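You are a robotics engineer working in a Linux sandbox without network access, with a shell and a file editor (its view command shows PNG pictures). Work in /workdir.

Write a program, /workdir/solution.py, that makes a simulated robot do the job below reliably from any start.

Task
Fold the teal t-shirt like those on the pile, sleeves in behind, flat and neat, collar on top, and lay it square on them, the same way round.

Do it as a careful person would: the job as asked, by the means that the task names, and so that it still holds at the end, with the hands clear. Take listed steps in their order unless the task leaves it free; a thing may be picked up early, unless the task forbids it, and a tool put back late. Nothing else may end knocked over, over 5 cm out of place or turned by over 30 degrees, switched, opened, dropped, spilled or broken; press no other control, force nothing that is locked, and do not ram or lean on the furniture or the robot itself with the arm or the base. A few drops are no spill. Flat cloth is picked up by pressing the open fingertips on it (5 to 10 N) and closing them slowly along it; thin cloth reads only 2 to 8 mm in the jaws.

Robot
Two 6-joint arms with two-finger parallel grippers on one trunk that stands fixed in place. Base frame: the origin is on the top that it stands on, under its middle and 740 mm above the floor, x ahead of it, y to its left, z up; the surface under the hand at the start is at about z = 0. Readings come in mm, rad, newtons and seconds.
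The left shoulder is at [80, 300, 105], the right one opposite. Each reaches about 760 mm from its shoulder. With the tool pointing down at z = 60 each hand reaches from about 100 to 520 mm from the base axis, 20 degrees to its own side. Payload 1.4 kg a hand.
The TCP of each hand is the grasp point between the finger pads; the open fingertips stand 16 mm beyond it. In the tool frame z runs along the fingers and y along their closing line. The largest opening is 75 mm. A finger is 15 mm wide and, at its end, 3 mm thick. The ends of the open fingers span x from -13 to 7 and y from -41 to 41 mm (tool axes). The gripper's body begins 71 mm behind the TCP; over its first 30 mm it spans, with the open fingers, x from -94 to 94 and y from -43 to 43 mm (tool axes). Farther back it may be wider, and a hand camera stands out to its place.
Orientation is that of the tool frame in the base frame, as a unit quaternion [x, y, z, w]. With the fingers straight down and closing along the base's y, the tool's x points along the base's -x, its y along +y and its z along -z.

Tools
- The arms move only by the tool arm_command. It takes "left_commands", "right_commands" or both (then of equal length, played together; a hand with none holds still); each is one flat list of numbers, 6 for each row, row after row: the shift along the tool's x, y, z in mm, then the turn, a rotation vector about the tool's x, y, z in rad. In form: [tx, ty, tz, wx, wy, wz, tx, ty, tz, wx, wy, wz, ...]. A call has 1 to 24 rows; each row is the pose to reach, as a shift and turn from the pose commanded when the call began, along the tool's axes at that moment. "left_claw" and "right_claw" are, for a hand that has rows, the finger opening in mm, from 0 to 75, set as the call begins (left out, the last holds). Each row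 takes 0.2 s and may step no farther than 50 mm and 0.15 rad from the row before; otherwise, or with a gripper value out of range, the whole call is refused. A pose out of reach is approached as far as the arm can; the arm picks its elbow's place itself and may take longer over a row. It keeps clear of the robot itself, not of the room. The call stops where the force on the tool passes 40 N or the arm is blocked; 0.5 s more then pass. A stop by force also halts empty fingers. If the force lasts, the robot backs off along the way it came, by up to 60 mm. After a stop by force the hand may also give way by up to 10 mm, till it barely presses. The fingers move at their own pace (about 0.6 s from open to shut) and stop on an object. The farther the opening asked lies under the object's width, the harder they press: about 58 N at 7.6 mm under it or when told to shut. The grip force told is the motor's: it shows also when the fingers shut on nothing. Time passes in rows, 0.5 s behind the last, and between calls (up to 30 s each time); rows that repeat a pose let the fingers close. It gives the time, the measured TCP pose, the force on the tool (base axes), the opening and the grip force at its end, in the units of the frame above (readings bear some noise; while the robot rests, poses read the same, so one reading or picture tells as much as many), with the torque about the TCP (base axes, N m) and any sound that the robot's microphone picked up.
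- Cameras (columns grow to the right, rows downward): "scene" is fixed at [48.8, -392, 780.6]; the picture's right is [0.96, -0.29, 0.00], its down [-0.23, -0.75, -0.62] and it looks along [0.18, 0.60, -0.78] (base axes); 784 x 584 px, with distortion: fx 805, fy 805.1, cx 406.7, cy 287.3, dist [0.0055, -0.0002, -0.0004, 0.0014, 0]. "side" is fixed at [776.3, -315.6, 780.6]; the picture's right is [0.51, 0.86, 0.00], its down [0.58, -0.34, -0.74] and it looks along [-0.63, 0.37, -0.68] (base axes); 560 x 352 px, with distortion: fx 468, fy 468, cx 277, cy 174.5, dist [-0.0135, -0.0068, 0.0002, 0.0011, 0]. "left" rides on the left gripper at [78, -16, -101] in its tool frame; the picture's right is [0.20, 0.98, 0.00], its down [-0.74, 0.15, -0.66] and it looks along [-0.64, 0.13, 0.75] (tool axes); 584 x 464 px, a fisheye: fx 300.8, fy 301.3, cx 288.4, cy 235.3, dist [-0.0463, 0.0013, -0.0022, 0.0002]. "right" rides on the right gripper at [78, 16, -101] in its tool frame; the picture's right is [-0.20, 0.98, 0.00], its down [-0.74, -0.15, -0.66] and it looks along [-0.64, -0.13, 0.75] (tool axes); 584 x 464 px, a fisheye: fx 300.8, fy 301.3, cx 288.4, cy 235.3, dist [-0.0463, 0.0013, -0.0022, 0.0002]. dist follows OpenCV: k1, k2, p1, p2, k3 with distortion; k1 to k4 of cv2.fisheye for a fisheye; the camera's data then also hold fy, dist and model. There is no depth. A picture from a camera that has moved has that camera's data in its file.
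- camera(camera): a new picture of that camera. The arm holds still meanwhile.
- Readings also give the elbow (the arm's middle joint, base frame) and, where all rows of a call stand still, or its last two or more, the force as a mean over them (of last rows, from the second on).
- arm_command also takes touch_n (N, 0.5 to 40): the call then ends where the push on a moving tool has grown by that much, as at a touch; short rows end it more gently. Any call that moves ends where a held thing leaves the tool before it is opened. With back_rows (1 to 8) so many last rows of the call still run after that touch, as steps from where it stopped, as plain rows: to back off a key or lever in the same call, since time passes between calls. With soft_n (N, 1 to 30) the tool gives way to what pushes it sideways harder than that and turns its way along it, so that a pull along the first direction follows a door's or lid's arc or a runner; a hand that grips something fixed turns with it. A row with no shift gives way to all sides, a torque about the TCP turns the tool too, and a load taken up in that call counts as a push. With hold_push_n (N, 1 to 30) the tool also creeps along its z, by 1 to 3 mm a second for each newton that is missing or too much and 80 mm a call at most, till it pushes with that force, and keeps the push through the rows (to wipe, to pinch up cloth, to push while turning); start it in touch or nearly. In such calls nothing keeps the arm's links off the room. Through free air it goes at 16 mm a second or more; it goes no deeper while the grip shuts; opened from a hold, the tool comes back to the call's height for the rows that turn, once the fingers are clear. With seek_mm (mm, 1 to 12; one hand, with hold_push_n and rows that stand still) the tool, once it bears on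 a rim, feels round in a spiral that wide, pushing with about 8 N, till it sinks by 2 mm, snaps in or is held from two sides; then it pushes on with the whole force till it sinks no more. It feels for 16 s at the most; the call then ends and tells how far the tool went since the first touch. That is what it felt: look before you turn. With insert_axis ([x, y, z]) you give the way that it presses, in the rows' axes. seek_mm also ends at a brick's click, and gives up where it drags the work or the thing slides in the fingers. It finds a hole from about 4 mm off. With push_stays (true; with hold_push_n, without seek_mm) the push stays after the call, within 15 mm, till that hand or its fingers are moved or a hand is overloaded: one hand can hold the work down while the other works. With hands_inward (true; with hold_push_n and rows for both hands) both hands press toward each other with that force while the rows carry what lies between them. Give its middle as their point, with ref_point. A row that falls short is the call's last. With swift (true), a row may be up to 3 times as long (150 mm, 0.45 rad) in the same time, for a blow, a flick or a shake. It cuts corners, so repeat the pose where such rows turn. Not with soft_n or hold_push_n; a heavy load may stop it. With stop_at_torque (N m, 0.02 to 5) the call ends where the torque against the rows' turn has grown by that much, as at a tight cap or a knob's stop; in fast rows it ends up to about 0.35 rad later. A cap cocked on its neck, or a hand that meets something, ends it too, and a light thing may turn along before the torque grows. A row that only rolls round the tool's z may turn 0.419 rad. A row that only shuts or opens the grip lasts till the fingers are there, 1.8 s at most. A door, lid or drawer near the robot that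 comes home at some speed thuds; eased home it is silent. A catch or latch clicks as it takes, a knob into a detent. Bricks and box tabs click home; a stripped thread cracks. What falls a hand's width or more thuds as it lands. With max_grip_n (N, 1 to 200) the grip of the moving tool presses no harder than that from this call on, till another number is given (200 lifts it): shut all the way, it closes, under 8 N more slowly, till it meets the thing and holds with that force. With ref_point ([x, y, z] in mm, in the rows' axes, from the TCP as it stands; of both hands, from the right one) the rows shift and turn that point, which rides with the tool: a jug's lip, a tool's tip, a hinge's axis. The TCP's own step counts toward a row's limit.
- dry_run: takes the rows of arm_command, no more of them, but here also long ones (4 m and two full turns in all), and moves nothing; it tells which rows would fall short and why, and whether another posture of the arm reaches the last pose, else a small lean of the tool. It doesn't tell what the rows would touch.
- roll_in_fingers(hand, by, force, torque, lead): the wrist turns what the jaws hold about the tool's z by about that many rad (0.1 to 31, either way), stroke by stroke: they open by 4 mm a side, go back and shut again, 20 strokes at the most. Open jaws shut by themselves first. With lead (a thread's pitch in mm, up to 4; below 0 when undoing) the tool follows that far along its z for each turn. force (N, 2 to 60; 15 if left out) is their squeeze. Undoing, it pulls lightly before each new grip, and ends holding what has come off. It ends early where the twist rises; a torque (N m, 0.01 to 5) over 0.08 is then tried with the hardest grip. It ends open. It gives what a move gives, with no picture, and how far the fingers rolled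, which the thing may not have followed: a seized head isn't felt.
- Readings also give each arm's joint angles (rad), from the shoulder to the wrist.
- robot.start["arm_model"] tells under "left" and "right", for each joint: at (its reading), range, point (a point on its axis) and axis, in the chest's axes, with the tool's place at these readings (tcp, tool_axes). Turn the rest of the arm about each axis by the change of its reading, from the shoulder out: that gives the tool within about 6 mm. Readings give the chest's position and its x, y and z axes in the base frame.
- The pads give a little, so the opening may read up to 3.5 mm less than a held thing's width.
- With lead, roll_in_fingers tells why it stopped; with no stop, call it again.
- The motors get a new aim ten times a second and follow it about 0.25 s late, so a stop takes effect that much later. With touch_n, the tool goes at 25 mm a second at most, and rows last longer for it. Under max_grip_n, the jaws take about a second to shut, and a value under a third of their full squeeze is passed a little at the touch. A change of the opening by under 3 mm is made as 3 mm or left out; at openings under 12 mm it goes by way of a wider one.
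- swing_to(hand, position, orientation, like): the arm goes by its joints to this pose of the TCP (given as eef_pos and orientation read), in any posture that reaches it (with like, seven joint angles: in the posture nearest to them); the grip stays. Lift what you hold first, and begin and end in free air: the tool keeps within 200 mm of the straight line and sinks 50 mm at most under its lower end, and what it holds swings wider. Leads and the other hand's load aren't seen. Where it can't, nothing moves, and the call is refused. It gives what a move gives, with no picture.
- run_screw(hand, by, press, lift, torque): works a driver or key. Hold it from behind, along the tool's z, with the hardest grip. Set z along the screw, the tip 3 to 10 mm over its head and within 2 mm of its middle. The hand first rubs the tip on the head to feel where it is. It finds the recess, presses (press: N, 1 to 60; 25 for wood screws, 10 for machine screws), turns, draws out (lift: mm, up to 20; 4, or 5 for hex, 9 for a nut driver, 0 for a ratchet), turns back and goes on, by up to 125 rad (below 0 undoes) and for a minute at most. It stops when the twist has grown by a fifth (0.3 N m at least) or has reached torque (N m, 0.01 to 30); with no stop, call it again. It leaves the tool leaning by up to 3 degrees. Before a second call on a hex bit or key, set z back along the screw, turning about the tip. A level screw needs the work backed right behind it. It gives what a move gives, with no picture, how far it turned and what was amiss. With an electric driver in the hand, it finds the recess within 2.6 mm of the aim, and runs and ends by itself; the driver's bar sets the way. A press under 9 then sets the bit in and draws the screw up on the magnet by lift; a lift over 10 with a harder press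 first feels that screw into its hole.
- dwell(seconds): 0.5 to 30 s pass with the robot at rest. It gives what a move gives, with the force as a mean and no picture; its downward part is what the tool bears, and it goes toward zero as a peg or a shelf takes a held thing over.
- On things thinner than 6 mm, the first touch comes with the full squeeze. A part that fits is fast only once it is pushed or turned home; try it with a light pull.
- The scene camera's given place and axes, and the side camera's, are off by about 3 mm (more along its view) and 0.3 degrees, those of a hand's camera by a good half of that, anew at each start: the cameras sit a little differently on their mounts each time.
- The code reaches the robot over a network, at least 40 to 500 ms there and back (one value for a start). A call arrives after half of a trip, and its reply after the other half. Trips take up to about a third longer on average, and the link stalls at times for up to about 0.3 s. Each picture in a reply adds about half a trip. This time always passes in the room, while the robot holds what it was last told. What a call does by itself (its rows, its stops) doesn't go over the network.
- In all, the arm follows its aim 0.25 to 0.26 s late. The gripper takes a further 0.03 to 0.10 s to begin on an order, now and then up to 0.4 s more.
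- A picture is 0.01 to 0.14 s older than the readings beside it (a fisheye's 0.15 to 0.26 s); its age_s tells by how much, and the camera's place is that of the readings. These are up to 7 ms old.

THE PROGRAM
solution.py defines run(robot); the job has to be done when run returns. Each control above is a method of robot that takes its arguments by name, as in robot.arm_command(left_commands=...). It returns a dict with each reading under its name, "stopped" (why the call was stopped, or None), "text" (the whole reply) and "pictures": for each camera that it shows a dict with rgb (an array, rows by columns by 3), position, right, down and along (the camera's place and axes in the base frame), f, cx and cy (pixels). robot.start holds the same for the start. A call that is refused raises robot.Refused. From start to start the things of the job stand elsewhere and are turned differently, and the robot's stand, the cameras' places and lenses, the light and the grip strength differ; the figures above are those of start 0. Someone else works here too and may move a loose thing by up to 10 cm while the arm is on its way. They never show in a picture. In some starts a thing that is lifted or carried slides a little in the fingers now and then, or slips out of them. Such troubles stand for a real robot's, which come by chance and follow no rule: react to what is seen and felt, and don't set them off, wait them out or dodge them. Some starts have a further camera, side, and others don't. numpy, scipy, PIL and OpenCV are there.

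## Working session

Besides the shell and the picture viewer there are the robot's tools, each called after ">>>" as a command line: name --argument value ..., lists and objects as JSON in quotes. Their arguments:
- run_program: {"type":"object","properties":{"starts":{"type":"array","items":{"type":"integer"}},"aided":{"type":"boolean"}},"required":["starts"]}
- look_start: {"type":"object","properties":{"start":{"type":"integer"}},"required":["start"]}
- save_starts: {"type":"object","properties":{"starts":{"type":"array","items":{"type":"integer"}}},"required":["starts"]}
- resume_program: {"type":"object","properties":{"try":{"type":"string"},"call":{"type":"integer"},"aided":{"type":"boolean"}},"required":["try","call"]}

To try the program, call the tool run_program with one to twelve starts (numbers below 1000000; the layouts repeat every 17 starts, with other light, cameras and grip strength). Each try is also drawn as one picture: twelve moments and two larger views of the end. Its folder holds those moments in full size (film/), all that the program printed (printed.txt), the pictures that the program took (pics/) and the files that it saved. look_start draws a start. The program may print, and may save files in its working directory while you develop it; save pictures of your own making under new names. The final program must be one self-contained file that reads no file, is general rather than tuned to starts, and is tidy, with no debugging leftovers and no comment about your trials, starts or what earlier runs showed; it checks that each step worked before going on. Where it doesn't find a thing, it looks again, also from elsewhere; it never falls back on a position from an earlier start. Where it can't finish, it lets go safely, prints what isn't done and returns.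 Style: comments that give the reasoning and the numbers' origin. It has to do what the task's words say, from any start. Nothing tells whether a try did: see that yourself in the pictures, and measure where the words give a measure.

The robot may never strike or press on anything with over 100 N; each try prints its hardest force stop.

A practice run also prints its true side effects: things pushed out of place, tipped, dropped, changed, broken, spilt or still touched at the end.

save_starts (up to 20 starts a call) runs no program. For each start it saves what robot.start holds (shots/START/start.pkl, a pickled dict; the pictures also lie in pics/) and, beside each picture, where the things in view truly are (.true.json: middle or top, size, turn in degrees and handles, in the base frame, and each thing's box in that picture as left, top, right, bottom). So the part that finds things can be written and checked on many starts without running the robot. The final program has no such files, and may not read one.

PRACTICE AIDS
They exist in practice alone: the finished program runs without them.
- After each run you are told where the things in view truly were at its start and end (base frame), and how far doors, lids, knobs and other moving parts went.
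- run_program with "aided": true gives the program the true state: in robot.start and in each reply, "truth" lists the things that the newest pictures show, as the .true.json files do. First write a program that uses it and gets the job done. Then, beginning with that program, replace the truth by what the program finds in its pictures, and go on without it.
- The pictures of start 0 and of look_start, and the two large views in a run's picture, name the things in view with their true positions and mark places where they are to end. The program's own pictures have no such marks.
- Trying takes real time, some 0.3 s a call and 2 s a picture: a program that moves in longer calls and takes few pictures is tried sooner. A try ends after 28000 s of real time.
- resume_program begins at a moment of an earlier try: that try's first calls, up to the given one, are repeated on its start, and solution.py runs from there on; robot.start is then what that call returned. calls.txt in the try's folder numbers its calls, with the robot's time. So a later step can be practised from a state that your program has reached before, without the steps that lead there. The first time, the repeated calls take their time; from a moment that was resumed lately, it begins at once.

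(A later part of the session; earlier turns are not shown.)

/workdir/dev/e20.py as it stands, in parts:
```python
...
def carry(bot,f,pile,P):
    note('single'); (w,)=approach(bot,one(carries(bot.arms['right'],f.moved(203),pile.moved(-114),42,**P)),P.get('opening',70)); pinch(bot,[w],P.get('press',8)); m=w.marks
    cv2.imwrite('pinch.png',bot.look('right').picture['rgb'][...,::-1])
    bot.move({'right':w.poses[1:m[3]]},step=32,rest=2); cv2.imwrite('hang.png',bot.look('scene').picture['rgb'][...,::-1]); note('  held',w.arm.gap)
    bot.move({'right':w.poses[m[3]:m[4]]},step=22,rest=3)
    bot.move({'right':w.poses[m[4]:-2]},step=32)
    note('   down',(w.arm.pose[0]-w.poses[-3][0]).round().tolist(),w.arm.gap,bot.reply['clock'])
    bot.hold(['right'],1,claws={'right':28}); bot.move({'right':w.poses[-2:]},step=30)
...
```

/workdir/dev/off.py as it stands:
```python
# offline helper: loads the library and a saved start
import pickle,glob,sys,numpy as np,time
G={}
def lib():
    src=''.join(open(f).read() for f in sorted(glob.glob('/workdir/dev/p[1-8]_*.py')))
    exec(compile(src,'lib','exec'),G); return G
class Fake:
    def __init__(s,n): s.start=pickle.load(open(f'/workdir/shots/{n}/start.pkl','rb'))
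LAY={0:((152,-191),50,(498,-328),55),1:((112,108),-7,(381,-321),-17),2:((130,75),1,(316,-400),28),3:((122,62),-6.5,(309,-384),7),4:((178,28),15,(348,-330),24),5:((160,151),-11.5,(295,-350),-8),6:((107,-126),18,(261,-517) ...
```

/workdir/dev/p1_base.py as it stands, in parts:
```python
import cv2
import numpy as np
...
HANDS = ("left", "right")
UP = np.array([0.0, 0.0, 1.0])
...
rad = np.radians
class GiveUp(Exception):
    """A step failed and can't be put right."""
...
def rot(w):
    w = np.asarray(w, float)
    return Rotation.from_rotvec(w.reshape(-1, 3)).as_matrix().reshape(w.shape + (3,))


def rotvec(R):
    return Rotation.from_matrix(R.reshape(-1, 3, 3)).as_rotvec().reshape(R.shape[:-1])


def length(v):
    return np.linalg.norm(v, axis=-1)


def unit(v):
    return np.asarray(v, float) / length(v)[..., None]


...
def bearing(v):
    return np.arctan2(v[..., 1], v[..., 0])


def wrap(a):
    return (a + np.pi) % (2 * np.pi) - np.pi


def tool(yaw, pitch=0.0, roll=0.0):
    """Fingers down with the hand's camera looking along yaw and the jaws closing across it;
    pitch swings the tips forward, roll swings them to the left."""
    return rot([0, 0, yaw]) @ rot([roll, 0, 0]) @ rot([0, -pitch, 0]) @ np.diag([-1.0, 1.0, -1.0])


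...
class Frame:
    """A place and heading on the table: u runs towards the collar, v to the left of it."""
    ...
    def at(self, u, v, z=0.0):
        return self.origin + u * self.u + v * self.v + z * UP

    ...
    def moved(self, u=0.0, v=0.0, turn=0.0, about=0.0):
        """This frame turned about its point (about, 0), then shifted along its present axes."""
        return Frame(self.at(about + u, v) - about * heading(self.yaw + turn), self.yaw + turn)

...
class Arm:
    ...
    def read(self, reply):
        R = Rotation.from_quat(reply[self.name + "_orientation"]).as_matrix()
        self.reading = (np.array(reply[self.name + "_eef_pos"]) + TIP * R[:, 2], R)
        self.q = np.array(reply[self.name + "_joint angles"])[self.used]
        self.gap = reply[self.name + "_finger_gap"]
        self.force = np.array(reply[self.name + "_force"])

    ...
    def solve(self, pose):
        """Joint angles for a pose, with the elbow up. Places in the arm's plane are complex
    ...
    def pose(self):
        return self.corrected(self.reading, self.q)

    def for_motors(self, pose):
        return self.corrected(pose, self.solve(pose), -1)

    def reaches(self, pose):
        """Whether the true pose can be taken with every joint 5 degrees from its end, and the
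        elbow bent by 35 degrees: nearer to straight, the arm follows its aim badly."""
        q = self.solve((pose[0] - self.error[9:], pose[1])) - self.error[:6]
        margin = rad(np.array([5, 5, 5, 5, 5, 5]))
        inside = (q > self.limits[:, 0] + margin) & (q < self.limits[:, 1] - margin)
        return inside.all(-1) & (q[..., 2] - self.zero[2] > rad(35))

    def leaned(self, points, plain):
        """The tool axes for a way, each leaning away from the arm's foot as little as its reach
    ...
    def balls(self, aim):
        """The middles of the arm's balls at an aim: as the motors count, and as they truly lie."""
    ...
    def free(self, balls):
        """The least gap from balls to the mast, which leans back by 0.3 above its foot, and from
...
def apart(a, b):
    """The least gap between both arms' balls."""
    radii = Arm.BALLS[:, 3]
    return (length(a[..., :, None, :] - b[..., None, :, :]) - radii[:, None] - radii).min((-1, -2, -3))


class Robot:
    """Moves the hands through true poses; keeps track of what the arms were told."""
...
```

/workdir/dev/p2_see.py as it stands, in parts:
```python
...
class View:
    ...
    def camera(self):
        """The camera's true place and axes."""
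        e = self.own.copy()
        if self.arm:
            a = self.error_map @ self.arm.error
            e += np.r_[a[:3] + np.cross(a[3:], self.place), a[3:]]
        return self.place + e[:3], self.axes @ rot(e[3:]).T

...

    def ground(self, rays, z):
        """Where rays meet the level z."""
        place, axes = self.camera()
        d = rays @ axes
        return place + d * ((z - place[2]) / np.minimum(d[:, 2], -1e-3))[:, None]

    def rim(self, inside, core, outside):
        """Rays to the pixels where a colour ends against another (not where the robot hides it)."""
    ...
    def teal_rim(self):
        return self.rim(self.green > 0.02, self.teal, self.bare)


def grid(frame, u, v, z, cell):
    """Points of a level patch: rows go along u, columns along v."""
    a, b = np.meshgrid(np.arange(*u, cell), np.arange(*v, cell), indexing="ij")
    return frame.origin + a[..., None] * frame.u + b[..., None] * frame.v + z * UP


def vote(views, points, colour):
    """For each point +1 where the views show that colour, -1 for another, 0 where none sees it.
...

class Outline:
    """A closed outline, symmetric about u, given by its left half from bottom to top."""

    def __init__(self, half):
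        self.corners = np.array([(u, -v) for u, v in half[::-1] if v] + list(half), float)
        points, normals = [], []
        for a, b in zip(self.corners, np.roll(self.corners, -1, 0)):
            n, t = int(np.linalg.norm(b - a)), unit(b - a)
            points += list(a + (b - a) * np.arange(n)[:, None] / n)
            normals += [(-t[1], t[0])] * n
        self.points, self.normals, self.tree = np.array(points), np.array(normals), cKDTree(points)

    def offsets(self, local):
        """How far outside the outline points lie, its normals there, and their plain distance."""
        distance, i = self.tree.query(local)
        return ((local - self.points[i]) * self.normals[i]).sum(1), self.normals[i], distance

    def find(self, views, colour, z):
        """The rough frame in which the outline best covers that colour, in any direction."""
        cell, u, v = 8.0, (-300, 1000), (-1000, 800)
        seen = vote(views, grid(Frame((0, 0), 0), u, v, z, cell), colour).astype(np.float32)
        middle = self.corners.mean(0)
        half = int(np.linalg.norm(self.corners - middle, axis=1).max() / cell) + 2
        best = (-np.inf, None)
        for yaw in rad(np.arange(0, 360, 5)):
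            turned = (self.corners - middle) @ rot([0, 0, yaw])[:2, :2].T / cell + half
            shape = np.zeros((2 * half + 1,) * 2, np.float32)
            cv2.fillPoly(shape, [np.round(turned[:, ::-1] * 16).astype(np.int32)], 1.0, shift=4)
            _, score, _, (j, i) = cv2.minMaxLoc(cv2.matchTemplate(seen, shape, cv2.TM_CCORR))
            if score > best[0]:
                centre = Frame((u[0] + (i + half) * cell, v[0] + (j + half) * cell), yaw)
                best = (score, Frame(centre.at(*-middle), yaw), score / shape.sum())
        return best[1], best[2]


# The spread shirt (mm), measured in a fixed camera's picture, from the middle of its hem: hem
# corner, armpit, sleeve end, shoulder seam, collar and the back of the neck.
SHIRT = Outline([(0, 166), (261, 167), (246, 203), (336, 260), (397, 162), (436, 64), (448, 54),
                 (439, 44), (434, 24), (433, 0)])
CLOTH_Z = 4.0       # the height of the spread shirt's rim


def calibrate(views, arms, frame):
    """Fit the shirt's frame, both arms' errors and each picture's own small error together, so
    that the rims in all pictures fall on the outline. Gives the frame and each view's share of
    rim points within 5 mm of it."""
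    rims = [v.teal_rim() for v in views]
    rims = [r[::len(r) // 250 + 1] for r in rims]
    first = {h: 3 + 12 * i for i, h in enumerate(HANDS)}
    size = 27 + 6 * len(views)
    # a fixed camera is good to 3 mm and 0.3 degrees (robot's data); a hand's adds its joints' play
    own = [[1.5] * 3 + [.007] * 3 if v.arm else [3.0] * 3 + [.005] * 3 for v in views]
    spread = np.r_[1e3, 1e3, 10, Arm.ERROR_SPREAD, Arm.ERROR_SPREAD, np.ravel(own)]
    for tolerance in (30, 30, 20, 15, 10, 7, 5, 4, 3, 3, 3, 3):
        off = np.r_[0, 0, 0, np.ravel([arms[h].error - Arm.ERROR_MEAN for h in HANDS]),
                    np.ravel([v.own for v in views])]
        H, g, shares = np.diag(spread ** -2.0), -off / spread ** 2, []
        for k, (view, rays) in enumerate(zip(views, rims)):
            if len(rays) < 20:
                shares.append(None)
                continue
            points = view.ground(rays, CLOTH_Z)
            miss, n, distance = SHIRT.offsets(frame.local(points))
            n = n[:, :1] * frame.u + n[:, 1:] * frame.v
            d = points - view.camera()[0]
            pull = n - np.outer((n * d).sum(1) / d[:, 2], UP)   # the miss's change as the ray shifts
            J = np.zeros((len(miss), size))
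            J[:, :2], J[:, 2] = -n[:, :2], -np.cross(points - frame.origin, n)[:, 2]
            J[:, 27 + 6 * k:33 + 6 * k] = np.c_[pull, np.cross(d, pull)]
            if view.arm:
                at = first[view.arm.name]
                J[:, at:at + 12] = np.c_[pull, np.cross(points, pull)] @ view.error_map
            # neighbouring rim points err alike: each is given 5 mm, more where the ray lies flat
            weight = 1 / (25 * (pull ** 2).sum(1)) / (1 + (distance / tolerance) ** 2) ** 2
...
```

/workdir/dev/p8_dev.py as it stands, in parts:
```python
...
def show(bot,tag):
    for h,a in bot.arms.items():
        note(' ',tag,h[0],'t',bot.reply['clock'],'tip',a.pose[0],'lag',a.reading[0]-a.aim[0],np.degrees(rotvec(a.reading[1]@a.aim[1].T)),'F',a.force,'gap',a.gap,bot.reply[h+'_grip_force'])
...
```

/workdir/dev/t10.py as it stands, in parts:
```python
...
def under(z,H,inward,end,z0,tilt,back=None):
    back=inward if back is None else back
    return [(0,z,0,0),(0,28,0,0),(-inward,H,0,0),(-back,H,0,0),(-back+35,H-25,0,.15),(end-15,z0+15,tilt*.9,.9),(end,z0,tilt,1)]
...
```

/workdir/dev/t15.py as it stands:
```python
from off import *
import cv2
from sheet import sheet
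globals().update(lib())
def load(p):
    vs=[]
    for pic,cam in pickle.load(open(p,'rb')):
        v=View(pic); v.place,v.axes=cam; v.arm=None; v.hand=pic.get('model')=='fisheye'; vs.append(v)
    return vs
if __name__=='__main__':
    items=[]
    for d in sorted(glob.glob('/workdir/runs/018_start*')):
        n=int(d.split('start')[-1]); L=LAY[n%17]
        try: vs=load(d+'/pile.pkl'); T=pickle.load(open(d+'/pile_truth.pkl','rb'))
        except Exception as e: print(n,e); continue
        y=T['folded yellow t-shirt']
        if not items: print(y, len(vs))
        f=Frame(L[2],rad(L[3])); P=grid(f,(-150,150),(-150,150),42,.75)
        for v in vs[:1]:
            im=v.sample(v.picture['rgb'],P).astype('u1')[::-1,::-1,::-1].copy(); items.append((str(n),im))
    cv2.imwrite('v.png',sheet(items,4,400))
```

```bash
cd /workdir/dev; cat > t18.py <<'E'
from off import *
G=lib(); globals().update(G)
for n in map(int,sys.argv[1:]):
    L=LAY[n]; bot=Robot(Fake(n)); a=bot.arms['right']; pile=Frame(L[2],rad(L[3])); print(n,np.degrees(a.limits).round().tolist())
    goal=pile.moved(-114)
    for flip in (-90,90):
      for pitch in (-27,-18,-9,0,9,18,27):
        out=[]
        for roll in (-20,0,20,30,40,50):
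            R=rot(goal.yaw*UP)@rot([0,-rad(roll),0])@tool(rad(flip),rad(pitch)); p=goal.at(20,0,62)
            q=a.solve((p,R)); fr=a.free(a.balls((p,R)))
            lim=np.degrees(np.minimum(q-a.limits[:,0],a.limits[:,1]-q)); j=lim.argmin()
            out.append('%s j%d %4d fr%4d'%('ok' if a.reaches((p,R)) and fr>12 else '  ',j+1,lim[j],fr))
        print(flip,'%4d'%pitch,' | '.join(out))
E
python3 t18.py 15 11
```

```text
15 [[-148.0, 173.0], [-88.0, 118.0], [2.0, 175.0], [-88.0, 88.0], [2.0, 178.0], [-118.0, 118.0]]
-90  -27    j4    2 fr  50 | ok j4    7 fr  24 |    j4    9 fr   2 |    j4    8 fr  -4 |    j4    7 fr  -7 |    j4    4 fr  -5
-90  -18 ok j4    6 fr  41 | ok j4   12 fr  15 |    j4   14 fr  -9 |    j4   13 fr -17 |    j4   12 fr -21 |    j4    9 fr -18
-90   -9 ok j4   10 fr  34 |    j4   16 fr   7 |    j4   19 fr -19 |    j4   18 fr -28 |    j4   17 fr -31 |    j4   13 fr -27
-90    0 ok j4   13 fr  28 |    j4   20 fr   3 |    j4   23 fr -24 |    j4   23 fr -35 |    j4   21 fr -37 |    j4   18 fr -31
-90    9 ok j4   16 fr  25 |    j4   24 fr   2 |    j4   27 fr -25 |    j4   27 fr -36 |    j4   25 fr -38 |    j4   22 fr -35
-90   18 ok j4   19 fr  18 |    j4   27 fr  -4 |    j3   30 fr -29 |    j3   28 fr -41 |    j3   27 fr -51 |    j4   25 fr -57
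-90   27    j4   21 fr   4 |    j4   30 fr -17 |    j3   25 fr -40 |    j3   23 fr -52 |    j3   21 fr -64 |    j3   21 fr -73
90  -27    j4   12 fr   0 |    j6   15 fr -22 |    j6    0 fr -46 |    j6  -32 fr -58 |    j6  -19 fr -68 |    j4   -4 fr -75
90  -18 ok j6   11 fr  14 |    j6    0 fr  -8 |    j6  -28 fr -31 |    j6  -59 fr -41 |    j6  -29 fr -49 |    j6   -6 fr -54
90   -9    j6    2 fr  30 |    j6  -12 fr   8 |    j6  -44 fr -13 |    j6  -55 fr -22 |    j6  -31 fr -28 |    j6  -12 fr -32
90    0    j6   -4 fr  41 |    j6  -22 fr  25 |    j6  -53 fr   5 |    j6  -50 fr  -2 |    j6  -31 fr  -7 |    j6  -14 fr -10
90    9    j6  -10 fr  48 |    j6  -30 fr  35 |    j6  -59 fr  19 |    j6  -47 fr  10 |    j6  -30 fr   3 |    j6  -15 fr   0
90   18    j6  -15 fr  55 |    j6  -36 fr  41 |    j6  -59 fr  25 |    j6  -44 fr  18 |    j6  -29 fr  11 |    j6  -16 fr   8
90   27    j6  -20 fr  62 |    j6  -41 fr  48 |    j6  -56 fr  33 |    j6  -42 fr  26 |    j6  -28 fr  21 |    j6  -15 fr  18
11 [[-148.0, 173.0], [-88.0, 118.0], [2.0, 175.0], [-88.0, 88.0], [2.0, 178.0], [-118.0, 118.0]]
-90  -27    j4   -1 fr  66 | ok j4    6 fr  47 | ok j4   10 fr  30 | ok j4   10 fr  19 |    j4    9 fr  11 |    j4    6 fr   7
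-90  -18    j4    3 fr  72 | ok j4   11 fr  48 | ok j4   16 fr  20 |    j4   17 fr   8 |    j4   16 fr   0 |    j4   14 fr  -4
-90   -9 ok j4    8 fr  66 | ok j4   17 fr  41 | ok j4   23 fr  13 |    j4   24 fr   0 |    j4   23 fr  -8 |    j4   22 fr -12
-90    0 ok j4   12 fr  60 | ok j4   22 fr  36 |    j4   29 fr  10 |    j4   30 fr  -2 |    j4   31 fr -10 |    j4   30 fr -14
-90    9 ok j4   17 fr  55 | ok j4   27 fr  36 | ok j4   34 fr  12 |    j3   35 fr   0 |    j3   33 fr -12 |    j3   31 fr -23
-90   18 ok j4   21 fr  53 | ok j4   32 fr  28 |    j3   33 fr   0 |    j3   29 fr -13 |    j3   26 fr -27 |    j3   23 fr -39
-90   27 ok j4   24 fr  39 | ok j4   36 fr  16 |    j3   27 fr  -8 |    j3   23 fr -21 |    j3   19 fr -32 |    j3   16 fr -42
90  -27 ok j6   12 fr  39 | ok j6    5 fr  16 |    j6   -3 fr  -8 |    j6   -9 fr -20 |    j6  -18 fr -30 |    j6  -29 fr -39
90  -18 ok j6    6 fr  54 |    j6   -3 fr  29 |    j6  -16 fr   2 |    j6  -26 fr  -9 |    j6  -38 fr -20 |    j6  -54 fr -29
90   -9    j6    0 fr  66 |    j6  -11 fr  44 |    j6  -28 fr  18 |    j6  -39 fr   6 |    j6  -54 fr  -4 |    j6  -52 fr -12
90    0    j6   -4 fr  72 |    j6  -18 fr  60 |    j6  -38 fr  36 |    j6  -50 fr  24 |    j6  -58 fr  14 |    j6  -41 fr   6
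90    9    j6   -9 fr  79 |    j6  -25 fr  65 |    j6  -46 fr  48 |    j6  -59 fr  39 |    j6  -50 fr  30 |    j6  -34 fr  22
90   18    j6  -13 fr  87 |    j6  -30 fr  71 |    j6  -52 fr  53 |    j6  -58 fr  44 |    j6  -44 fr  36 |    j6  -29 fr  29
90   27    j6  -17 fr  94 |    j6  -36 fr  78 |    j6  -58 fr  60 |    j6  -52 fr  52 |    j6  -39 fr  44 |    j6  -25 fr  38
```

```bash
cd /workdir/dev; mkdir -p old; cp p1_base.py p2_see.py p3_cloth.py p8_dev.py old/; python3 - <<'E'
s=open('p2_see.py').read()
a=s.index('    def ground(self, rays, z):'); b=s.index('def grid(')
s=s[:a]+'''    def rim(self, colour):
        """Rays, in the camera's axes, to where that cloth ends against the bare top (not where the
        robot hides it). The loose bound lies halfway between cloth and top, in the blur's middle."""
        def near(mask, size):
            return cv2.dilate(mask.astype(np.uint8), np.ones((size, size), np.uint8)) > 0
        loose = self.green > 0.02 if colour == "teal" else (self.warm + self.green > 0.09) & (self.green < 0.02)
        core = cv2.morphologyEx(getattr(self, colour).astype(np.uint8), cv2.MORPH_OPEN, np.ones((3, 3), np.uint8))
        rows, columns = np.nonzero(loose & near(~loose, 3) & near(core, 5) & near(self.bare, 7))
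        rays = self.rays(np.c_[columns, rows])
        return rays[(rays @ self.camera()[1])[:, 2] < -0.35]     # flatter rays are too unsure


def on_level(eyes, rays, z):
    """Where rays from these eyes meet the level z."""
    return eyes + rays * ((z - eyes[..., 2]) / np.minimum(rays[:, 2], -1e-3))[:, None]


'''+s[b:]
a=s.index('class Outline:'); b=s.index('def calibrate(')
s=s[:a]+'''class Outline:
    """The outline of a piece of cloth. Its corners go round clockwise; each is a row of u, v, the
    rim's height there, and the spreads by which it may lie elsewhere along u and v."""

    def __init__(self, colour, corners):
        self.colour, self.corners = colour, np.array(corners, float)
        sides = np.roll(self.corners[:, :2], -1, 0) - self.corners[:, :2]
        counts = length(sides).astype(int) + 1
        side = np.repeat(np.arange(len(sides)), counts)
        t = np.concatenate([np.arange(n) / n for n in counts])[:, None]
        one = np.eye(len(sides))
        self.shares = one[side] * (1 - t) + np.roll(one, -1, 0)[side] * t      # of each corner in each point
        self.points = self.shares @ self.corners[:, :3]
        self.normals = unit(sides)[side, ::-1] * [-1, 1]
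        self.tree = cKDTree(self.points[:, :2])

    @classmethod
    def of_halves(cls, colour, left, right):
        """Both halves are given as if on the left, from the bottom to the top."""
        return cls(colour, [(u, -v, *rest) for u, v, *rest in right[::-1] if v] + left)

    def offsets(self, local):
        """How far outside the outline points lie, their plain distance, and its nearest points."""
        distance, i = self.tree.query(local)
        return ((local - self.points[i, :2]) * self.normals[i]).sum(1), distance, i

    def find(self, views, yaws):
        """The rough frame, among these headings, in which the outline best covers its colour, and
        how well: 1 where all inside shows that colour."""
        cell, u, v = 8.0, (-300, 1000), (-1000, 1000)
        points = grid(Frame((0, 0), 0), u, v, self.corners[:, 2].mean(), cell)
        seen = vote(views, points, self.colour).astype(np.float32)
        middle = self.points[:, :2].mean(0)
        corners = self.corners[:, :2] - middle
        half = int(length(corners).max() / cell) + 2
        best = (-np.inf, None)
        for yaw in yaws:
            turned = corners @ rot([0, 0, yaw])[:2, :2].T / cell + half
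            shape = np.zeros((2 * half + 1,) * 2, np.float32)
            cv2.fillPoly(shape, [np.round(turned[:, ::-1] * 16).astype(np.int32)], 1.0, shift=4)
            _, score, _, (j, i) = cv2.minMaxLoc(cv2.matchTemplate(seen, shape, cv2.TM_CCORR))
            if score > best[0]:
                centre = Frame((u[0] + (i + half) * cell, v[0] + (j + half) * cell), yaw)
                best = (score, Frame(centre.at(*-middle), yaw), score / shape.sum())
        return best[1:]

    def fit(self, views, frame):
        """Draw the frame and the loose corners onto the rim that the views show."""
        rays = [view.rim(self.colour) @ view.camera()[1] for view in views]
        rays = [r[::len(r) // 600 + 1] for r in rays]
        eyes = np.repeat([view.camera()[0] for view in views], [len(r) for r in rays], 0)
        rays = np.vstack(rays)
        loose = self.corners[:, 3:] > 0
        middle = self.points[:, 0].mean()
        stiffness = np.r_[1e-3, 1e-3, 10, self.corners[:, 3:][loose] ** -2.0]
        outline, z = self, self.corners[:, 2].mean()
        for tolerance in (30, 30, 20, 15, 10, 7, 5, 5):
            local = frame.local(on_level(eyes, rays, z))
            miss, distance, i = outline.offsets(local)
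            n, z = outline.normals[i], outline.points[i, 2]
            J = np.c_[n, (local[:, 0] - middle) * n[:, 1] - local[:, 1] * n[:, 0],
                      (outline.shares[i, :, None] * n[:, None])[:, loose]]
            # neighbouring points err alike, so each is given 15 mm; far ones belong to other things
            weight = 1 / 15 ** 2 / (1 + (distance / tolerance) ** 2) ** 2
            off = np.r_[0, 0, 0, (outline.corners - self.corners)[:, :2][loose]]
            step = np.linalg.solve(J.T @ (J * weight[:, None]) + np.diag(stiffness),
                                   J.T @ (weight * miss) - stiffness * off)
            frame = frame.moved(*step[:3], about=middle)
            corners = outline.corners.copy()
            corners[:, :2][loose] += step[3:]
            outline = Outline(self.colour, corners)
        return Sighting(frame, outline, miss[distance < 120])


class Sighting:
    """An outline where it was seen, and how far outside it the rim's points lie."""

    def __init__(self, frame, outline, misses):
        self.frame, self.outline, self.misses = frame, outline, misses
        self.match = float(np.sum(abs(misses) < 8) / max(len(misses), 100))     # few points prove little

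    def loose_corners(self, side):
        """The u and v of the lower and upper end of a folded side (1 left, -1 right)."""
        c = self.outline.corners
        c = c[(c[:, 4] > 0) & (c[:, 1] * side > 0), :2]
        return c[np.argsort(c[:, 0])]

    def axis(self):
        """The frame midway between two folded sides."""
        low, high = (self.loose_corners(1) + self.loose_corners(-1)) / 2
        slope = (high[1] - low[1]) / (high[0] - low[0])
        return self.frame.moved(0, low[1] - slope * low[0], np.arctan(slope))

    def shift(self, other):
        """The farthest that a corner lies from where another frame would have it."""
        return max(length(self.frame.at(u, v) - other.at(u, v)) for u, v in self.outline.corners[:, :2])


# Outlines in mm, measured in pictures. The shirt's start at the middle of its hem.
CLOTH_Z = 4.0       # the height of the spread shirt's rim
SPREAD = [(u, v, CLOTH_Z, 0, 0) for u, v in         # hem corner, armpit, sleeve's end, shoulder seam
          [(0, 166), (261, 167), (246, 203), (336, 260), (397, 162)]]
COLLAR = [(u, v, CLOTH_Z, 0, 0) for u, v in [(436, 64), (448, 54), (439, 44), (434, 24), (433, 0)]]
FOLDED = [(0, 72, 13, 0, 10), (424, 89, 13, 0, 10)]     # a side that is folded under: a roll, seen at 13 mm
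# The top shirt of the pile, from its middle: bottom fold, side, shoulder, collar.
PILE_HALF = [(u, v, 27, 0, 0) for u, v in [(-113, 0), (-111, 45), (-105, 81), (-93, 87), (-30, 90), (78, 92),
                                           (89, 89), (99, 62), (109, 51), (102, 38), (98, 15), (97, 0)]]
PILE = Outline.of_halves("yellow", PILE_HALF, PILE_HALF)
PILE_SIZE = np.array([229.0, 189.0])
PILE_TOP = 42.0


def shirt_outline(folded=()):
    """The shirt with these sides folded under."""
    return Outline.of_halves("teal", *((FOLDED if side in folded else SPREAD) + COLLAR for side in (1, -1)))


'''+s[b:]
s=s.replace("rims = [v.teal_rim() for v in views]","shirt = shirt_outline()\n    rims = [v.rim(\"teal\") for v in views]")
s=s.replace('''            points = view.ground(rays, CLOTH_Z)
            miss, n, distance = SHIRT.offsets(frame.local(points))
            n = n[:, :1] * frame.u + n[:, 1:] * frame.v
            d = points - view.camera()[0]
''','''            eye, axes = view.camera()
            points = on_level(eye, rays @ axes, CLOTH_Z)
            miss, distance, i = shirt.offsets(frame.local(points))
            n, d = shirt.normals[i] @ [frame.u, frame.v], points - eye
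''')
open('p2_see.py','w').write(s)
E
cat > t19.py <<'E'
from t15 import *
ALL=rad(np.arange(0,360,5))
for d in sorted(glob.glob('/workdir/runs/018_start*')+glob.glob('/workdir/runs/017_start*')):
    n=int(d.split('start')[-1]); L=LAY[n%17]; T=Frame(L[2],rad(L[3]))
    if not os.path.exists(d+'/first.pkl'): continue
    t0=time.time(); vs=load(d+'/first.pkl'); t1=time.time(); f,c=PILE.find(vs,rad(np.arange(0,180,6))); t2=time.time()
    out='%d L%2d first: %s %.2f t %.2f %.2f'%(n,n%17,T.local(f.origin).round(),c,t1-t0,t2-t1)
    if os.path.exists(d+'/pile.pkl'):
        pv=load(d+'/pile.pkl')
        for V in (pv[:1],pv):
            f,c=PILE.find(V,rad(np.arange(0,180,6))); S=[PILE.fit(V,f.moved(turn=k)) for k in (0,np.pi)]
            S.sort(key=lambda s:abs(wrap(s.frame.yaw-T.yaw)))
            out+=' | %.2f %s %4.1f m %.2f/%.2f  %.2f/%.2f'%(c,T.local(S[0].frame.origin).round(),np.degrees(wrap(S[0].frame.yaw-T.yaw)),S[0].match,S[1].match,*[np.mean(np.minimum(abs(s.misses),8)) for s in S])
    print(out)
E
python3 t19.py
```

```text
1 L 1 first: [-12.  -2.] 0.78 t 0.45 0.19
15 L15 first: [-0.  1.] 0.64 t 0.32 0.45
17 L 0 first: [-3. -6.] 0.79 t 0.19 0.36
2 L 2 first: [3. 0.] 0.83 t 0.15 0.19
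21 L 4 first: [3. 2.] 0.82 t 0.12 0.24
22 L 5 first: [-6.  6.] 0.78 t 0.26 0.28
28 L11 first: [-4.  2.] 0.82 t 0.13 0.33
40 L 6 first: [-9. -7.] 0.75 t 0.13 0.21
44 L10 first: [-9.  6.] 0.80 t 0.11 0.18
46 L12 first: [2. 1.] 0.82 t 0.11 0.23
48 L14 first: [-13.  -0.] 0.80 t 0.11 0.21
7 L 7 first: [ 2. -5.] 0.74 t 0.10 0.19
204 L 0 first: [-3. -6.] 0.78 t 0.14 0.20 | 0.67 [-2. -1.]  0.9 m 0.91/0.91  1.49/3.15 | 0.83 [-0. -2.]  0.9 m 0.96/0.94  1.81/3.20
207 L 3 first: [2. 0.] 0.32 t 0.13 0.26 | 0.60 [2. 1.]  0.9 m 1.00/0.95  1.20/2.57 | 0.67 [2. 1.]  0.7 m 1.00/0.99  1.06/2.52
208 L 4 first: [3. 2.] 0.81 t 0.23 0.33 | 0.84 [-1. -2.]  0.6 m 0.91/0.89  1.85/3.39 | 0.86 [-1. -1.]  0.4 m 0.95/0.93  1.57/3.32
211 L 7 first: [ 2. -5.] 0.81 t 0.12 0.19 | 0.63 [ 1. -3.]  1.4 m 1.00/0.94  0.92/2.78 | 0.82 [ 1. -2.]  1.5 m 1.00/0.99  0.95/2.77
215 L11 first: [ 2. -8.] 0.77 t 0.14 0.19 | 0.83 [-3. -5.]  1.1 m 1.00/0.99  0.85/2.70 | 0.88 [-0. -3.]  1.4 m 1.00/0.92  1.92/3.12
219 L15 first: [-0.  1.] 0.83 t 0.08 0.18 | 0.81 [-0.  0.]  0.7 m 0.96/0.92  1.44/2.88 | 0.83 [-3.  1.]  0.4 m 0.98/0.94  1.82/3.11
220 L16 first: [-4. -2.] 0.80 t 0.15 0.19 | 0.83 [-6. -9.]  0.8 m 0.99/0.97  1.15/2.91 | 0.84 [-4. -8.]  1.2 m 1.00/0.99  1.33/3.06
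222 L 1 first: [-14.   6.] 0.75 t 0.15 0.25 | 0.70 [-0. -1.]  0.4 m 0.89/0.84  2.15/3.44 | 0.81 [ 0. -1.]  0.8 m 0.93/0.90  1.85/3.27
223 L 2 first: [3. 0.] 0.82 t 0.15 0.20 | 0.85 [ 2. -2.]  1.0 m 1.00/0.99  0.83/2.83 | 0.85 [ 4. -1.]  1.1 m 1.00/0.95  1.29/2.90
229 L 8 first: [-3. -4.] 0.75 t 0.23 0.20 | 0.77 [-5.  3.]  0.5 m 1.00/0.94  1.89/2.80 | 0.80 [-3.  6.]  0.9 m 1.00/0.93  2.14/2.97
230 L 9 first: [-12.  -1.] 0.76 t 0.13 0.19 | 0.84 [-1. -3.]  1.2 m 0.96/0.93  1.39/2.86 | 0.84 [-1. -2.]  0.8 m 0.98/0.94  1.36/2.82
234 L13 first: [ -4. -11.] 0.81 t 0.13 0.19 | 0.76 [-1. -8.]  1.6 m 0.96/0.95  1.68/2.84 | 0.87 [ 1. -6.]  1.7 m 0.98/0.95  2.05/3.34
```

```bash
cd /workdir/dev; cat > p3_cloth.py <<'E'


# ---------------------------------------------------------------- planning

def dense(corners, step):
    """Points along a polygonal way; its first three coordinates measure the step."""
    corners = np.array(corners, float)
    legs = [np.linspace(a, b, int(length((b - a)[:3]) / step) + 2)[1:] for a, b in zip(corners, corners[1:])]
    return np.vstack([corners[:1], *legs])


def hover(pose):
    """The pose from which a hand comes down to this one: 55 mm back, partly along its fingers."""
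    return pose[0] - 35 * pose[1][..., 2] + 20 * UP, pose[1]


class Way:
    """One hand's poses from a pinch to its letting go (the last two draw it out), and how
    awkward they are."""

    def __init__(self, arm, points, axes, cost):
        self.arm, self.name, self.poses, self.cost = arm, arm.name, list(zip(points, axes)), cost


# A side is folded under like this. Both hands pinch the line where the fold is to run, and lift
# it till the side hangs free, going towards the shirt's middle so that the rest is not dragged.
# They then come down outwards, so that the side trails and the body comes to lie over it.
# Rows: the hem hand's way outwards and its height, the same for the shoulder hand (which has the
# sleeve's length to lift), and the share made so far of any shift of the whole shirt.
SIDE_FOLD = [(0, 3, 0, 3, 0), (0, 28, 0, 28, 0), (-135, 105, -175, 150, 0), (-125, 88, -160, 125, 0),
             (-55, 34, -60, 42, 0.1), (-20, 20, -20, 22, 0.95), (0, 8, 0, 8, 1)]
# The hem hand's and the shoulder hand's pinch (u, v). They leave the strip as wide as the pile at
# the shoulders and narrower below, so that both sides meet under its middle and are gripped there.
SIDE_PINCHES = np.array([(50.0, 80.0), (385.0, 92.0)])
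SIDE_OPENING = 40


def side_tracks(frame, side, goal, pinches):
    """Both hands' tracks and turns for folding one side under while the shirt moves to the goal."""
    hem, shoulder = (frame.at(u, side * v) for u, v in pinches)
    middle, half, out = (hem + shoulder) / 2, (shoulder - hem) / 2, side * frame.v
    shift, turn = goal.at(*frame.local(middle)) - middle, wrap(goal.yaw - frame.yaw)
    far = length(shift) + abs(turn) * 200 + 1e-3
    way = dense([(s, share * far, z, s0, z0) for s0, z0, s, z, share in SIDE_FOLD], 28)
    s, share, z, s0, z0 = way.T[..., None] / np.array([1, far, 1, 1, 1])[:, None, None]
    # the hem hand closes in as the other rises above it: the cloth between them can't stretch
    span = np.sqrt((2 * length(half)) ** 2 - (s - s0) ** 2 - (z - z0) ** 2)
    turns = share * turn * UP
    tracks = [middle + share * shift + (rot(turns) @ p[..., None])[..., 0]
              for p in (s0 * out + z0 * UP + half - span * unit(half), s * out + z * UP + half)]
    tracks = [np.vstack([t, t[-1] + 15 * UP, t[-1] + 55 * UP]) for t in tracks]
    return tracks, bearing(half), np.vstack([turns, turns[-1], turns[-1]])


def side_ways(arm, points, line, turns):
    """The ways in which a hand can pinch at the first point, with the jaws closing across the
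    line, and then follow the points while it makes these turns. Upright and square is best."""
    options = [(line + flip + rad(skew), rad(pitch), 2 * abs(skew) + pitch ** 2 / (50 if pitch > 0 else 20))
               for flip in (0, np.pi) for skew in (0, -10, 10, -20, 20) for pitch in (-20, -10, 0, 10, 20, 28, 36, 44)]
    grips = np.array([tool(yaw, pitch) for yaw, pitch, _ in options])
    costs = np.array([o[2] for o in options])
    fit = arm.reaches((points[0], grips)) & arm.reaches(hover((points[0], grips)))
    if not fit.any():
        return []
    axes, lean, whole = arm.leaned(points, rot(turns) @ grips[fit][:, None])
    axes[:, 0] = grips[fit]
    aims = arm.for_motors((points[::2], axes[:, ::2]))
    balls = arm.balls(aims)
    twist = abs(arm.solve(aims)[..., 5]).max(-1)
    costs = costs[fit] + np.degrees(lean[:, 0] + lean[:, -1] / 2 + lean.max(-1) / 4 + twist / 20)
    good = whole & (arm.free(balls).min(-1) > 10)
    return [(Way(arm, points, a, c), b) for a, b, c in zip(axes[good], balls[good], costs[good])]


def side_folds(arms, frame, side, goal, pinches=SIDE_PINCHES, gap=30):
    """Pairs of ways for a side fold that keep the arms apart, the least awkward first."""
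    tracks, line, turns = side_tracks(frame, side, goal, pinches)
    both = []
    for hands in (HANDS, HANDS[::-1]):
        first = side_ways(arms[hands[0]], tracks[0], line, turns)
        second = side_ways(arms[hands[1]], tracks[1], line, turns) if first else []
        both += [(a, b) for a in first for b in second]
    for (a, a_balls), (b, b_balls) in sorted(both, key=lambda pair: pair[0][0].cost + pair[1][0].cost):
        if apart(a_balls[0], b_balls[0]) > gap and apart(a_balls, b_balls).min() > gap:
            yield a, b


class Carry:
    """The last fold and the way to the pile, in one. One hand pinches the strip across its middle
    and lifts it, so that both halves hang down back to back. It sets the shoulders down on the
    pile's collar end and comes down towards the other end, so the hem half ends underneath."""

    PINCH_U = 203       # a little below the middle, so that the hem ends well inside the packet
    OPENING = 70        # a wide pinch gathers the folded sides too, and they stiffen the crease
    HANG = 448 - PINCH_U - (OPENING - 8) / 2    # the collar's tips hang this far under the fingertips
    HIGH = PILE_TOP + HANG + 28
    # Stations from the pile's middle (u, z): over its collar end, touching it, and down at its
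    # other end, where the fold bulges 20 mm beyond the fingertips.
    LAY = [(113, HIGH), (109, PILE_TOP + HANG - 12), (-74, PILE_TOP + 34), (-94, PILE_TOP + 20)]
    LIFT = [5, 30, HANG - 15, HIGH]
    # The jaws close exactly along the strip, else the halves would hang askew. That leaves the
    # hand's two ways round, and its pitch to either side.
    PITCHES = np.tile(np.arange(-44, 45, 8.8), 2)
    GRIPS = np.array([tool(yaw, pitch) for yaw, pitch in zip(rad(np.repeat([-90, 90], 11)), rad(PITCHES))])
    # On its way the hand may roll about the crease, and at a high price tilt it (degrees).
    ROLLS, TILTS = (a.ravel() for a in np.meshgrid(np.arange(-20, 61, 10), [0, -5, 5, -10, 10, -20, 20]))
    LEANS = rot(-rad(ROLLS)[:, None] * [0, 1, 0]) @ rot(rad(TILTS)[:, None] * [1, 0, 0])

    def __init__(self, arm, pile):
        self.arm = arm
        self.points = [pile.at(u, 0, z) for u, z in self.LAY]
        high, touch = (self.stances(p, pile.yaw) for p in self.points[:2])
        down = self.stances(self.points[3], pile.yaw, lying=True)
        self.axes, self.costs = [high[0], touch[0], down[0], down[0]], high[1] + touch[1] + down[1]

    def stances(self, point, yaw, lying=False):
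        """For each grip, the best tool axes at this point and their price. At the end the hand
        lies over by 40 degrees if it can, so that the packet's fold is let go nearly flat."""
        tried = rot(yaw * UP) @ self.LEANS @ self.GRIPS[:, None]
        good = self.arm.reaches((point, tried))
        if lying and good.any():
            good[good] = self.arm.free(self.arm.balls((point, tried[good]))) > 12
        price = self.TILTS ** 2 / 4 + ((self.ROLLS - 40) ** 2 / 100 if lying else self.ROLLS ** 2 / 400)
        price = np.where(good, price, np.inf)
        return tried[np.arange(len(tried)), price.argmin(1)], price.min(1)

    def lift(self, strip):
        """The stations of the lift, and for each grip their tool axes and the whole carry's price."""
        points = [strip.at(self.PINCH_U, 0, z) for z in self.LIFT]
        first = rot(strip.yaw * UP) @ self.GRIPS
        fit = self.arm.reaches((points[0], first)) & self.arm.reaches(hover((points[0], first)))
        costs = np.where(fit, self.costs + self.PITCHES ** 2 / 30, np.inf)
        if not np.isfinite(costs).any():
            return points, [], costs
        upper = [self.stances(p, strip.yaw) for p in points[2:]]
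        return points, [first, first, upper[0][0], upper[1][0]], costs + upper[0][1] + upper[1][1]

    def ways(self, strip):
        """The ways from the strip to the pile, the least awkward first."""
        arm, (points, axes, costs) = self.arm, self.lift(strip)
        track = dense(np.c_[points + self.points, np.arange(8)], 30)
        station = np.minimum(track[:, 3].astype(int), 6)
        for grip in np.argsort(costs)[:np.isfinite(costs).sum()]:
            A = np.array([a[grip] for a in axes + self.axes])
            turns = (track[:, 3] - station)[:, None] * rotvec(A[station].swapaxes(1, 2) @ A[station + 1])
            R, _, whole = arm.leaned(track[:, :3], A[station] @ rot(turns))
            last, back = track[-1, :3], -R[-1, :, 2]
            R = np.concatenate([R, R[-1:], R[-1:]])
            # the fingertips' middle lies 3 mm off the tool's axis (robot's data)
            poses = np.vstack([track[:, :3], last + 20 * back, last + 45 * back + 20 * UP]) + 3 * R[..., 0], R
            smooth = abs(np.diff(arm.solve(poses), axis=0)).max() < 0.6
            if whole and smooth and arm.reaches(poses).all() and arm.free(arm.balls(poses)).min() > 5:
                way = Way(arm, *poses, costs[grip])
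                way.grip = grip
                way.lifted, way.over = (int(np.argmax(track[:, 3] > k - 1e-6)) + 1 for k in (3, 4))
                yield way


def has_room(frame, side, pile, arms):
    """Whether the shirt, with that side folded, would lie clear of the pile and the robot."""
    rim = shirt_outline([side]).points[::15, :2]
    points = frame.origin + rim @ [frame.u, frame.v]
    # the mast's foot has a radius of 50 mm; an arm's foot is a plate of 70 by 190 mm
    boxes = [(pile.local(points), PILE_SIZE / 2, 30), (points[:, :2], 0, 65)]
    boxes += [((points - arm.base)[:, :2], [35, 95], 15) for arm in arms.values()]
    return all(length(np.maximum(abs(p) - half, 0)).min() > gap for p, half, gap in boxes)


def first_fold(arms, frame, pile, carry):
    """Which side to fold first and where the shirt is to lie after it. Only this fold can move
    the shirt (a later drag would undo it), so it has to bring it where the other two steps are
    within reach. The shirt is drawn towards the folded side, and as little as need be."""
    options = []
    for side, out, along, turn in product((-1, 1), range(0, 201, 20), (0, 30, 60), range(-35, 36, 5)):
        # no pinch may go inwards, nor mostly along the fold: cloth can only be pulled
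        if out + 20 >= 200 * rad(abs(turn)) and along <= out / 2:
            goal = frame.moved(along, side * out, rad(turn), about=217)
            options.append((0.1 * out + 0.2 * along + turn ** 2 / 25 + abs(turn) / 4, side, goal))
    best, least, tried = (np.inf, None, None), carry.costs.min(), 0
    for cost, side, goal in sorted(options, key=lambda option: option[0]):
        # 10 is about the least that two side folds cost; 12 full trials keep the pause short
        if cost + least + 10 > best[0] or tried >= 12 and best[1]:
            break
        if length(goal.origin - frame.origin) > 1 and not has_room(goal, side, pile, arms):
            continue
        for error in (0, -3, 3):       # the strip ends up within 3 degrees of where it is meant to
            if cost + 10 < best[0]:
                cost += carry.lift(goal.moved(turn=rad(error), about=217))[2].min() / 3
        if cost + 10 >= best[0] or not next(carry.ways(goal), None):
            continue
        tried += 1
        for fold in ((goal, -side, goal), (frame, side, goal)):
            if cost < best[0]:
                plan = next(side_folds(arms, *fold, gap=35), None)
                cost += plan[0].cost + plan[1].cost if plan else np.inf
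        best = min(best, (cost, side, goal), key=lambda option: option[0])
    return best[1:]
E
sed -i 's/^import cv2$/from itertools import product\n\nimport cv2/' p1_base.py
cat > t20.py <<'E'
from off import *
globals().update(lib())
for n in map(int,sys.argv[1:]):
    L=LAY[n]; bot=Robot(Fake(n)); A=bot.arms; f=Frame(L[0],rad(L[1])); pile=Frame(L[2],rad(L[3]))
    t0=time.time(); C=Carry(A['right'],pile); s,g=first_fold(A,f,pile,C); t=time.time()-t0
    if g is None: print(n,'none',t); continue
    w=next(C.ways(g)); c=[[round(x.cost) for x in next(side_folds(A,*k))] for k in ((f,s,g),(g,-s,g))]
    print(n,'side',s,'shift',(f.local(g.at(217,0))-[217,0]).round(),'turn %.0f'%np.degrees(g.yaw-f.yaw),g,c,'carry %.0f flip %d pitch %.0f'%(w.cost,w.grip//11*2-1,C.PITCHES[w.grip]),'least %.0f t %.1f'%(C.costs.min(),t))
E
python3 t20.py 0 1 2 3 4 5 6 7 8 > /tmp/a.txt & python3 t20.py 9 10 11 12 13 14 15 16 > /tmp/b.txt; wait; cat /tmp/a.txt /tmp/b.txt
```

```text
0 side 1 shift [ 0. 20.] turn 0 (137, -178, 50.0 deg) [[6, 8], [6, 6]] carry 21 flip -1 pitch 9 least 3 t 5.9
1 side -1 shift [  0. -40.] turn 0 (107, 68, -7.0 deg) [[3, 21], [3, 65]] carry 20 flip 1 pitch 9 least 4 t 4.9
2 side -1 shift [   0. -100.] turn 20 (146, -99, 21.0 deg) [[5, 42], [2, 14]] carry 10 flip -1 pitch -0 least 6 t 10.2
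3 side -1 shift [   0. -100.] turn -5 (114, -19, -11.5 deg) [[3, 19], [5, 22]] carry 58 flip 1 pitch -9 least 7 t 8.8
4 side -1 shift [-0. -0.] turn 5 (184, 10, 20.0 deg) [[4, 41], [2, 13]] carry 27 flip -1 pitch -18 least 1 t 5.5
5 side -1 shift [   0. -120.] turn 0 (136, 33, -11.5 deg) [[5, 39], [3, 45]] carry 20 flip 1 pitch 9 least 8 t 7.3
6 side 1 shift [-0. 40.] turn 0 (95, -88, 18.0 deg) [[7, 19], [3, 46]] carry 22 flip -1 pitch -18 least 3 t 4.8
7 side -1 shift [0. 0.] turn 5 (242, -118, 62.0 deg) [[1, 7], [1, 7]] carry 18 flip -1 pitch 9 least 0 t 3.6
8 side -1 shift [  0. -60.] turn 15 (176, -34, 17.0 deg) [[8, 45], [2, 18]] carry 16 flip -1 pitch -9 least 1 t 7.1
9 side -1 shift [  0. -20.] turn 5 (169, -23, 23.0 deg) [[4, 33], [2, 12]] carry 14 flip -1 pitch -9 least 4 t 6.5
10 side -1 shift [0. 0.] turn 0 (108, -17, 11.5 deg) [[3, 33], [3, 12]] carry 13 flip 1 pitch 9 least 6 t 6.6
11 side -1 shift [-0. -0.] turn 5 (166, -18, 22.0 deg) [[4, 33], [2, 12]] carry 20 flip -1 pitch -9 least 12 t 5.8
12 side -1 shift [  0. -20.] turn -5 (152, -200, 51.0 deg) [[6, 9], [6, 8]] carry 16 flip -1 pitch 9 least 0 t 4.4
13 side -1 shift [ -0. -40.] turn 15 (228, -114, 55.0 deg) [[1, 16], [1, 8]] carry 31 flip -1 pitch 18 least 0 t 7.6
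14 side -1 shift [  -0. -160.] turn 0 (119, 14, -20.0 deg) [[3, 29], [3, 23]] carry 46 flip 1 pitch -0 least 6 t 7.9
15 none 7.324426651000977
16 side -1 shift [   0. -100.] turn -5 (140, -57, -17.0 deg) [[7, 18], [6, 18]] carry 77 flip 1 pitch -9 least 1 t 6.5
```

```bash
cd /workdir/dev; python3 - <<'E'
s=open('p3_cloth.py').read()
a=s.index('    def lift(self, strip):'); b=s.index('    def ways(self, strip):')
s=s[:a]+'''    def pinches(self, strips):
        """For each strip and grip the tool axes at the pinch, and the price without the lift's."""
        points = np.array([strip.at(self.PINCH_U, 0, self.LIFT[0]) for strip in strips])[:, None]
        axes = rot(np.array([strip.yaw * UP for strip in strips]))[:, None] @ self.GRIPS
        fit = self.arm.reaches((points, axes)) & self.arm.reaches(hover((points, axes)))
        return axes, np.where(fit, self.costs + self.PITCHES ** 2 / 20, np.inf)

'''+s[b:]
s=s.replace('''        arm, (points, axes, costs) = self.arm, self.lift(strip)
''','''        arm, ((first,), (costs,)) = self.arm, self.pinches([strip])
        points = [strip.at(self.PINCH_U, 0, z) for z in self.LIFT]
        hanging, high = (self.stances(p, strip.yaw) for p in points[2:])
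        axes, costs = [first, first, hanging[0], high[0]], costs + hanging[1] + high[1]
''')
a=s.index('def first_fold(')
s=s[:a]+'''def first_fold(arms, frame, pile, carry):
    """Which side to fold first and where the shirt is to lie after it. Only this fold can move
    the shirt (a later drag would undo it), so it has to bring it where the other two steps are
    within reach. The shirt is drawn towards the folded side, and as little as need be."""
    options = []
    for side, out, along, turn in product((-1, 1), range(0, 201, 20), (0, 30, 60), range(-40, 41, 5)):
        # no pinch may go inwards, nor mostly along the fold: cloth can only be pulled
        if out + 10 >= 190 * rad(abs(turn)) and along <= out / 2:
            options.append((0.08 * out + 0.2 * along + turn ** 2 / 40 + abs(turn) / 5, side,
                            frame.moved(along, side * out, rad(turn), about=217)))
    # the strip ends up within 3 degrees of where it is meant to; the carry must bear that
    strips = [goal.moved(turn=rad(error), about=217) for _, _, goal in options for error in (-3, 3)]
    hopes = carry.pinches(strips)[1].min(1).reshape(-1, 2).mean(1)

    def prices(cost, side, goal, hope):
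        """The option's price, growing as it is looked into."""
        yield cost + hope
        if cost > 0 and not has_room(goal, side, pile, arms):
            yield np.inf
        way = next(carry.ways(goal), None)
        cost += max(way.cost, hope) if way else np.inf
        for fold in ((goal, -side, goal), (frame, side, goal)):
            yield cost
            plan = next(side_folds(arms, *fold, gap=35), None)
            cost += (plan[0].cost + plan[1].cost) / 8 if plan else np.inf
        yield cost

    searches = [prices(*option, hope) for option, hope in zip(options, hopes)]
    costs = np.array([next(search) for search in searches])
    while np.isfinite(costs.min()):
        best = costs.argmin()
        costs[best] = next(searches[best], -1)
        if costs[best] < 0:
            return options[best][1:]
    raise GiveUp("the arms can't reach both the shirt and the pile as the folds need")
'''
open('p3_cloth.py','w').write(s)
E
sed -i 's/t0=time.time(); C=Carry(A\[.right.\],pile); s,g=first_fold(A,f,pile,C); t=time.time()-t0/t0=time.time(); C=Carry(A["right"],pile)\n    try: s,g=first_fold(A,f,pile,C)\n    except GiveUp: g=None\n    t=time.time()-t0/' t20.py
python3 t20.py 0 1 2 3 4 5 6 7 8 > /tmp/a.txt & python3 t20.py 9 10 11 12 13 14 15 16 > /tmp/b.txt; wait; cat /tmp/a.txt /tmp/b.txt
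```

```text
0 side 1 shift [ 0. 20.] turn 0 (137, -178, 50.0 deg) [[6, 8], [6, 6]] carry 22 flip -1 pitch 9 least 3 t 5.4
1 side -1 shift [  -0. -100.] turn 5 (98, -10, -2.0 deg) [[3, 21], [5, 18]] carry 15 flip 1 pitch 9 least 4 t 14.8
2 side -1 shift [   0. -140.] turn 15 (141, -121, 16.0 deg) [[5, 47], [2, 20]] carry 10 flip -1 pitch -0 least 6 t 12.8
3 side -1 shift [ -0. -60.] turn 15 (116, -54, 8.5 deg) [[8, 45], [3, 18]] carry 25 flip 1 pitch -9 least 7 t 37.4
4 side -1 shift [  0. -60.] turn 5 (199, -48, 20.0 deg) [[5, 50], [2, 20]] carry 12 flip -1 pitch -0 least 1 t 9.1
5 side -1 shift [   0. -120.] turn 10 (132, -4, -1.5 deg) [[5, 39], [10, 22]] carry 17 flip 1 pitch -0 least 8 t 20.7
6 side 1 shift [-0. 60.] turn 15 (113, -120, 33.0 deg) [[2, 14], [2, 26]] carry 13 flip -1 pitch 9 least 3 t 17.0
7 side -1 shift [0. 0.] turn 0 (226, -108, 57.0 deg) [[1, 10], [1, 8]] carry 19 flip -1 pitch 9 least 0 t 1.2
8 side -1 shift [  0. -60.] turn 20 (183, -52, 22.0 deg) [[8, 46], [2, 17]] carry 11 flip -1 pitch -0 least 1 t 18.5
9 side -1 shift [ -0. -40.] turn 5 (175, -42, 23.0 deg) [[4, 37], [2, 14]] carry 11 flip -1 pitch -0 least 4 t 9.8
10 side -1 shift [0. 0.] turn 0 (108, -17, 11.5 deg) [[3, 33], [3, 12]] carry 14 flip 1 pitch -0 least 6 t 11.8
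11 side -1 shift [  0. -20.] turn 5 (172, -37, 22.0 deg) [[4, 37], [2, 14]] carry 19 flip -1 pitch -9 least 12 t 5.5
12 side 1 shift [ 0. -0.] turn 0 (151, -200, 56.0 deg) [[24, 7], [6, 5]] carry 17 flip -1 pitch 9 least 0 t 4.0
13 side -1 shift [  0. -60.] turn 10 (226, -118, 50.0 deg) [[1, 20], [1, 9]] carry 36 flip -1 pitch 18 least 0 t 4.7
14 side -1 shift [  -0. -160.] turn 10 (109, -23, -10.0 deg) [[3, 29], [5, 22]] carry 17 flip 1 pitch -0 least 6 t 16.5
15 none 4.937359809875488
16 side -1 shift [  -0. -140.] turn 10 (122, -152, -2.0 deg) [[21, 33], [10, 47]] carry 14 flip -1 pitch -9 least 1 t 19.7
```

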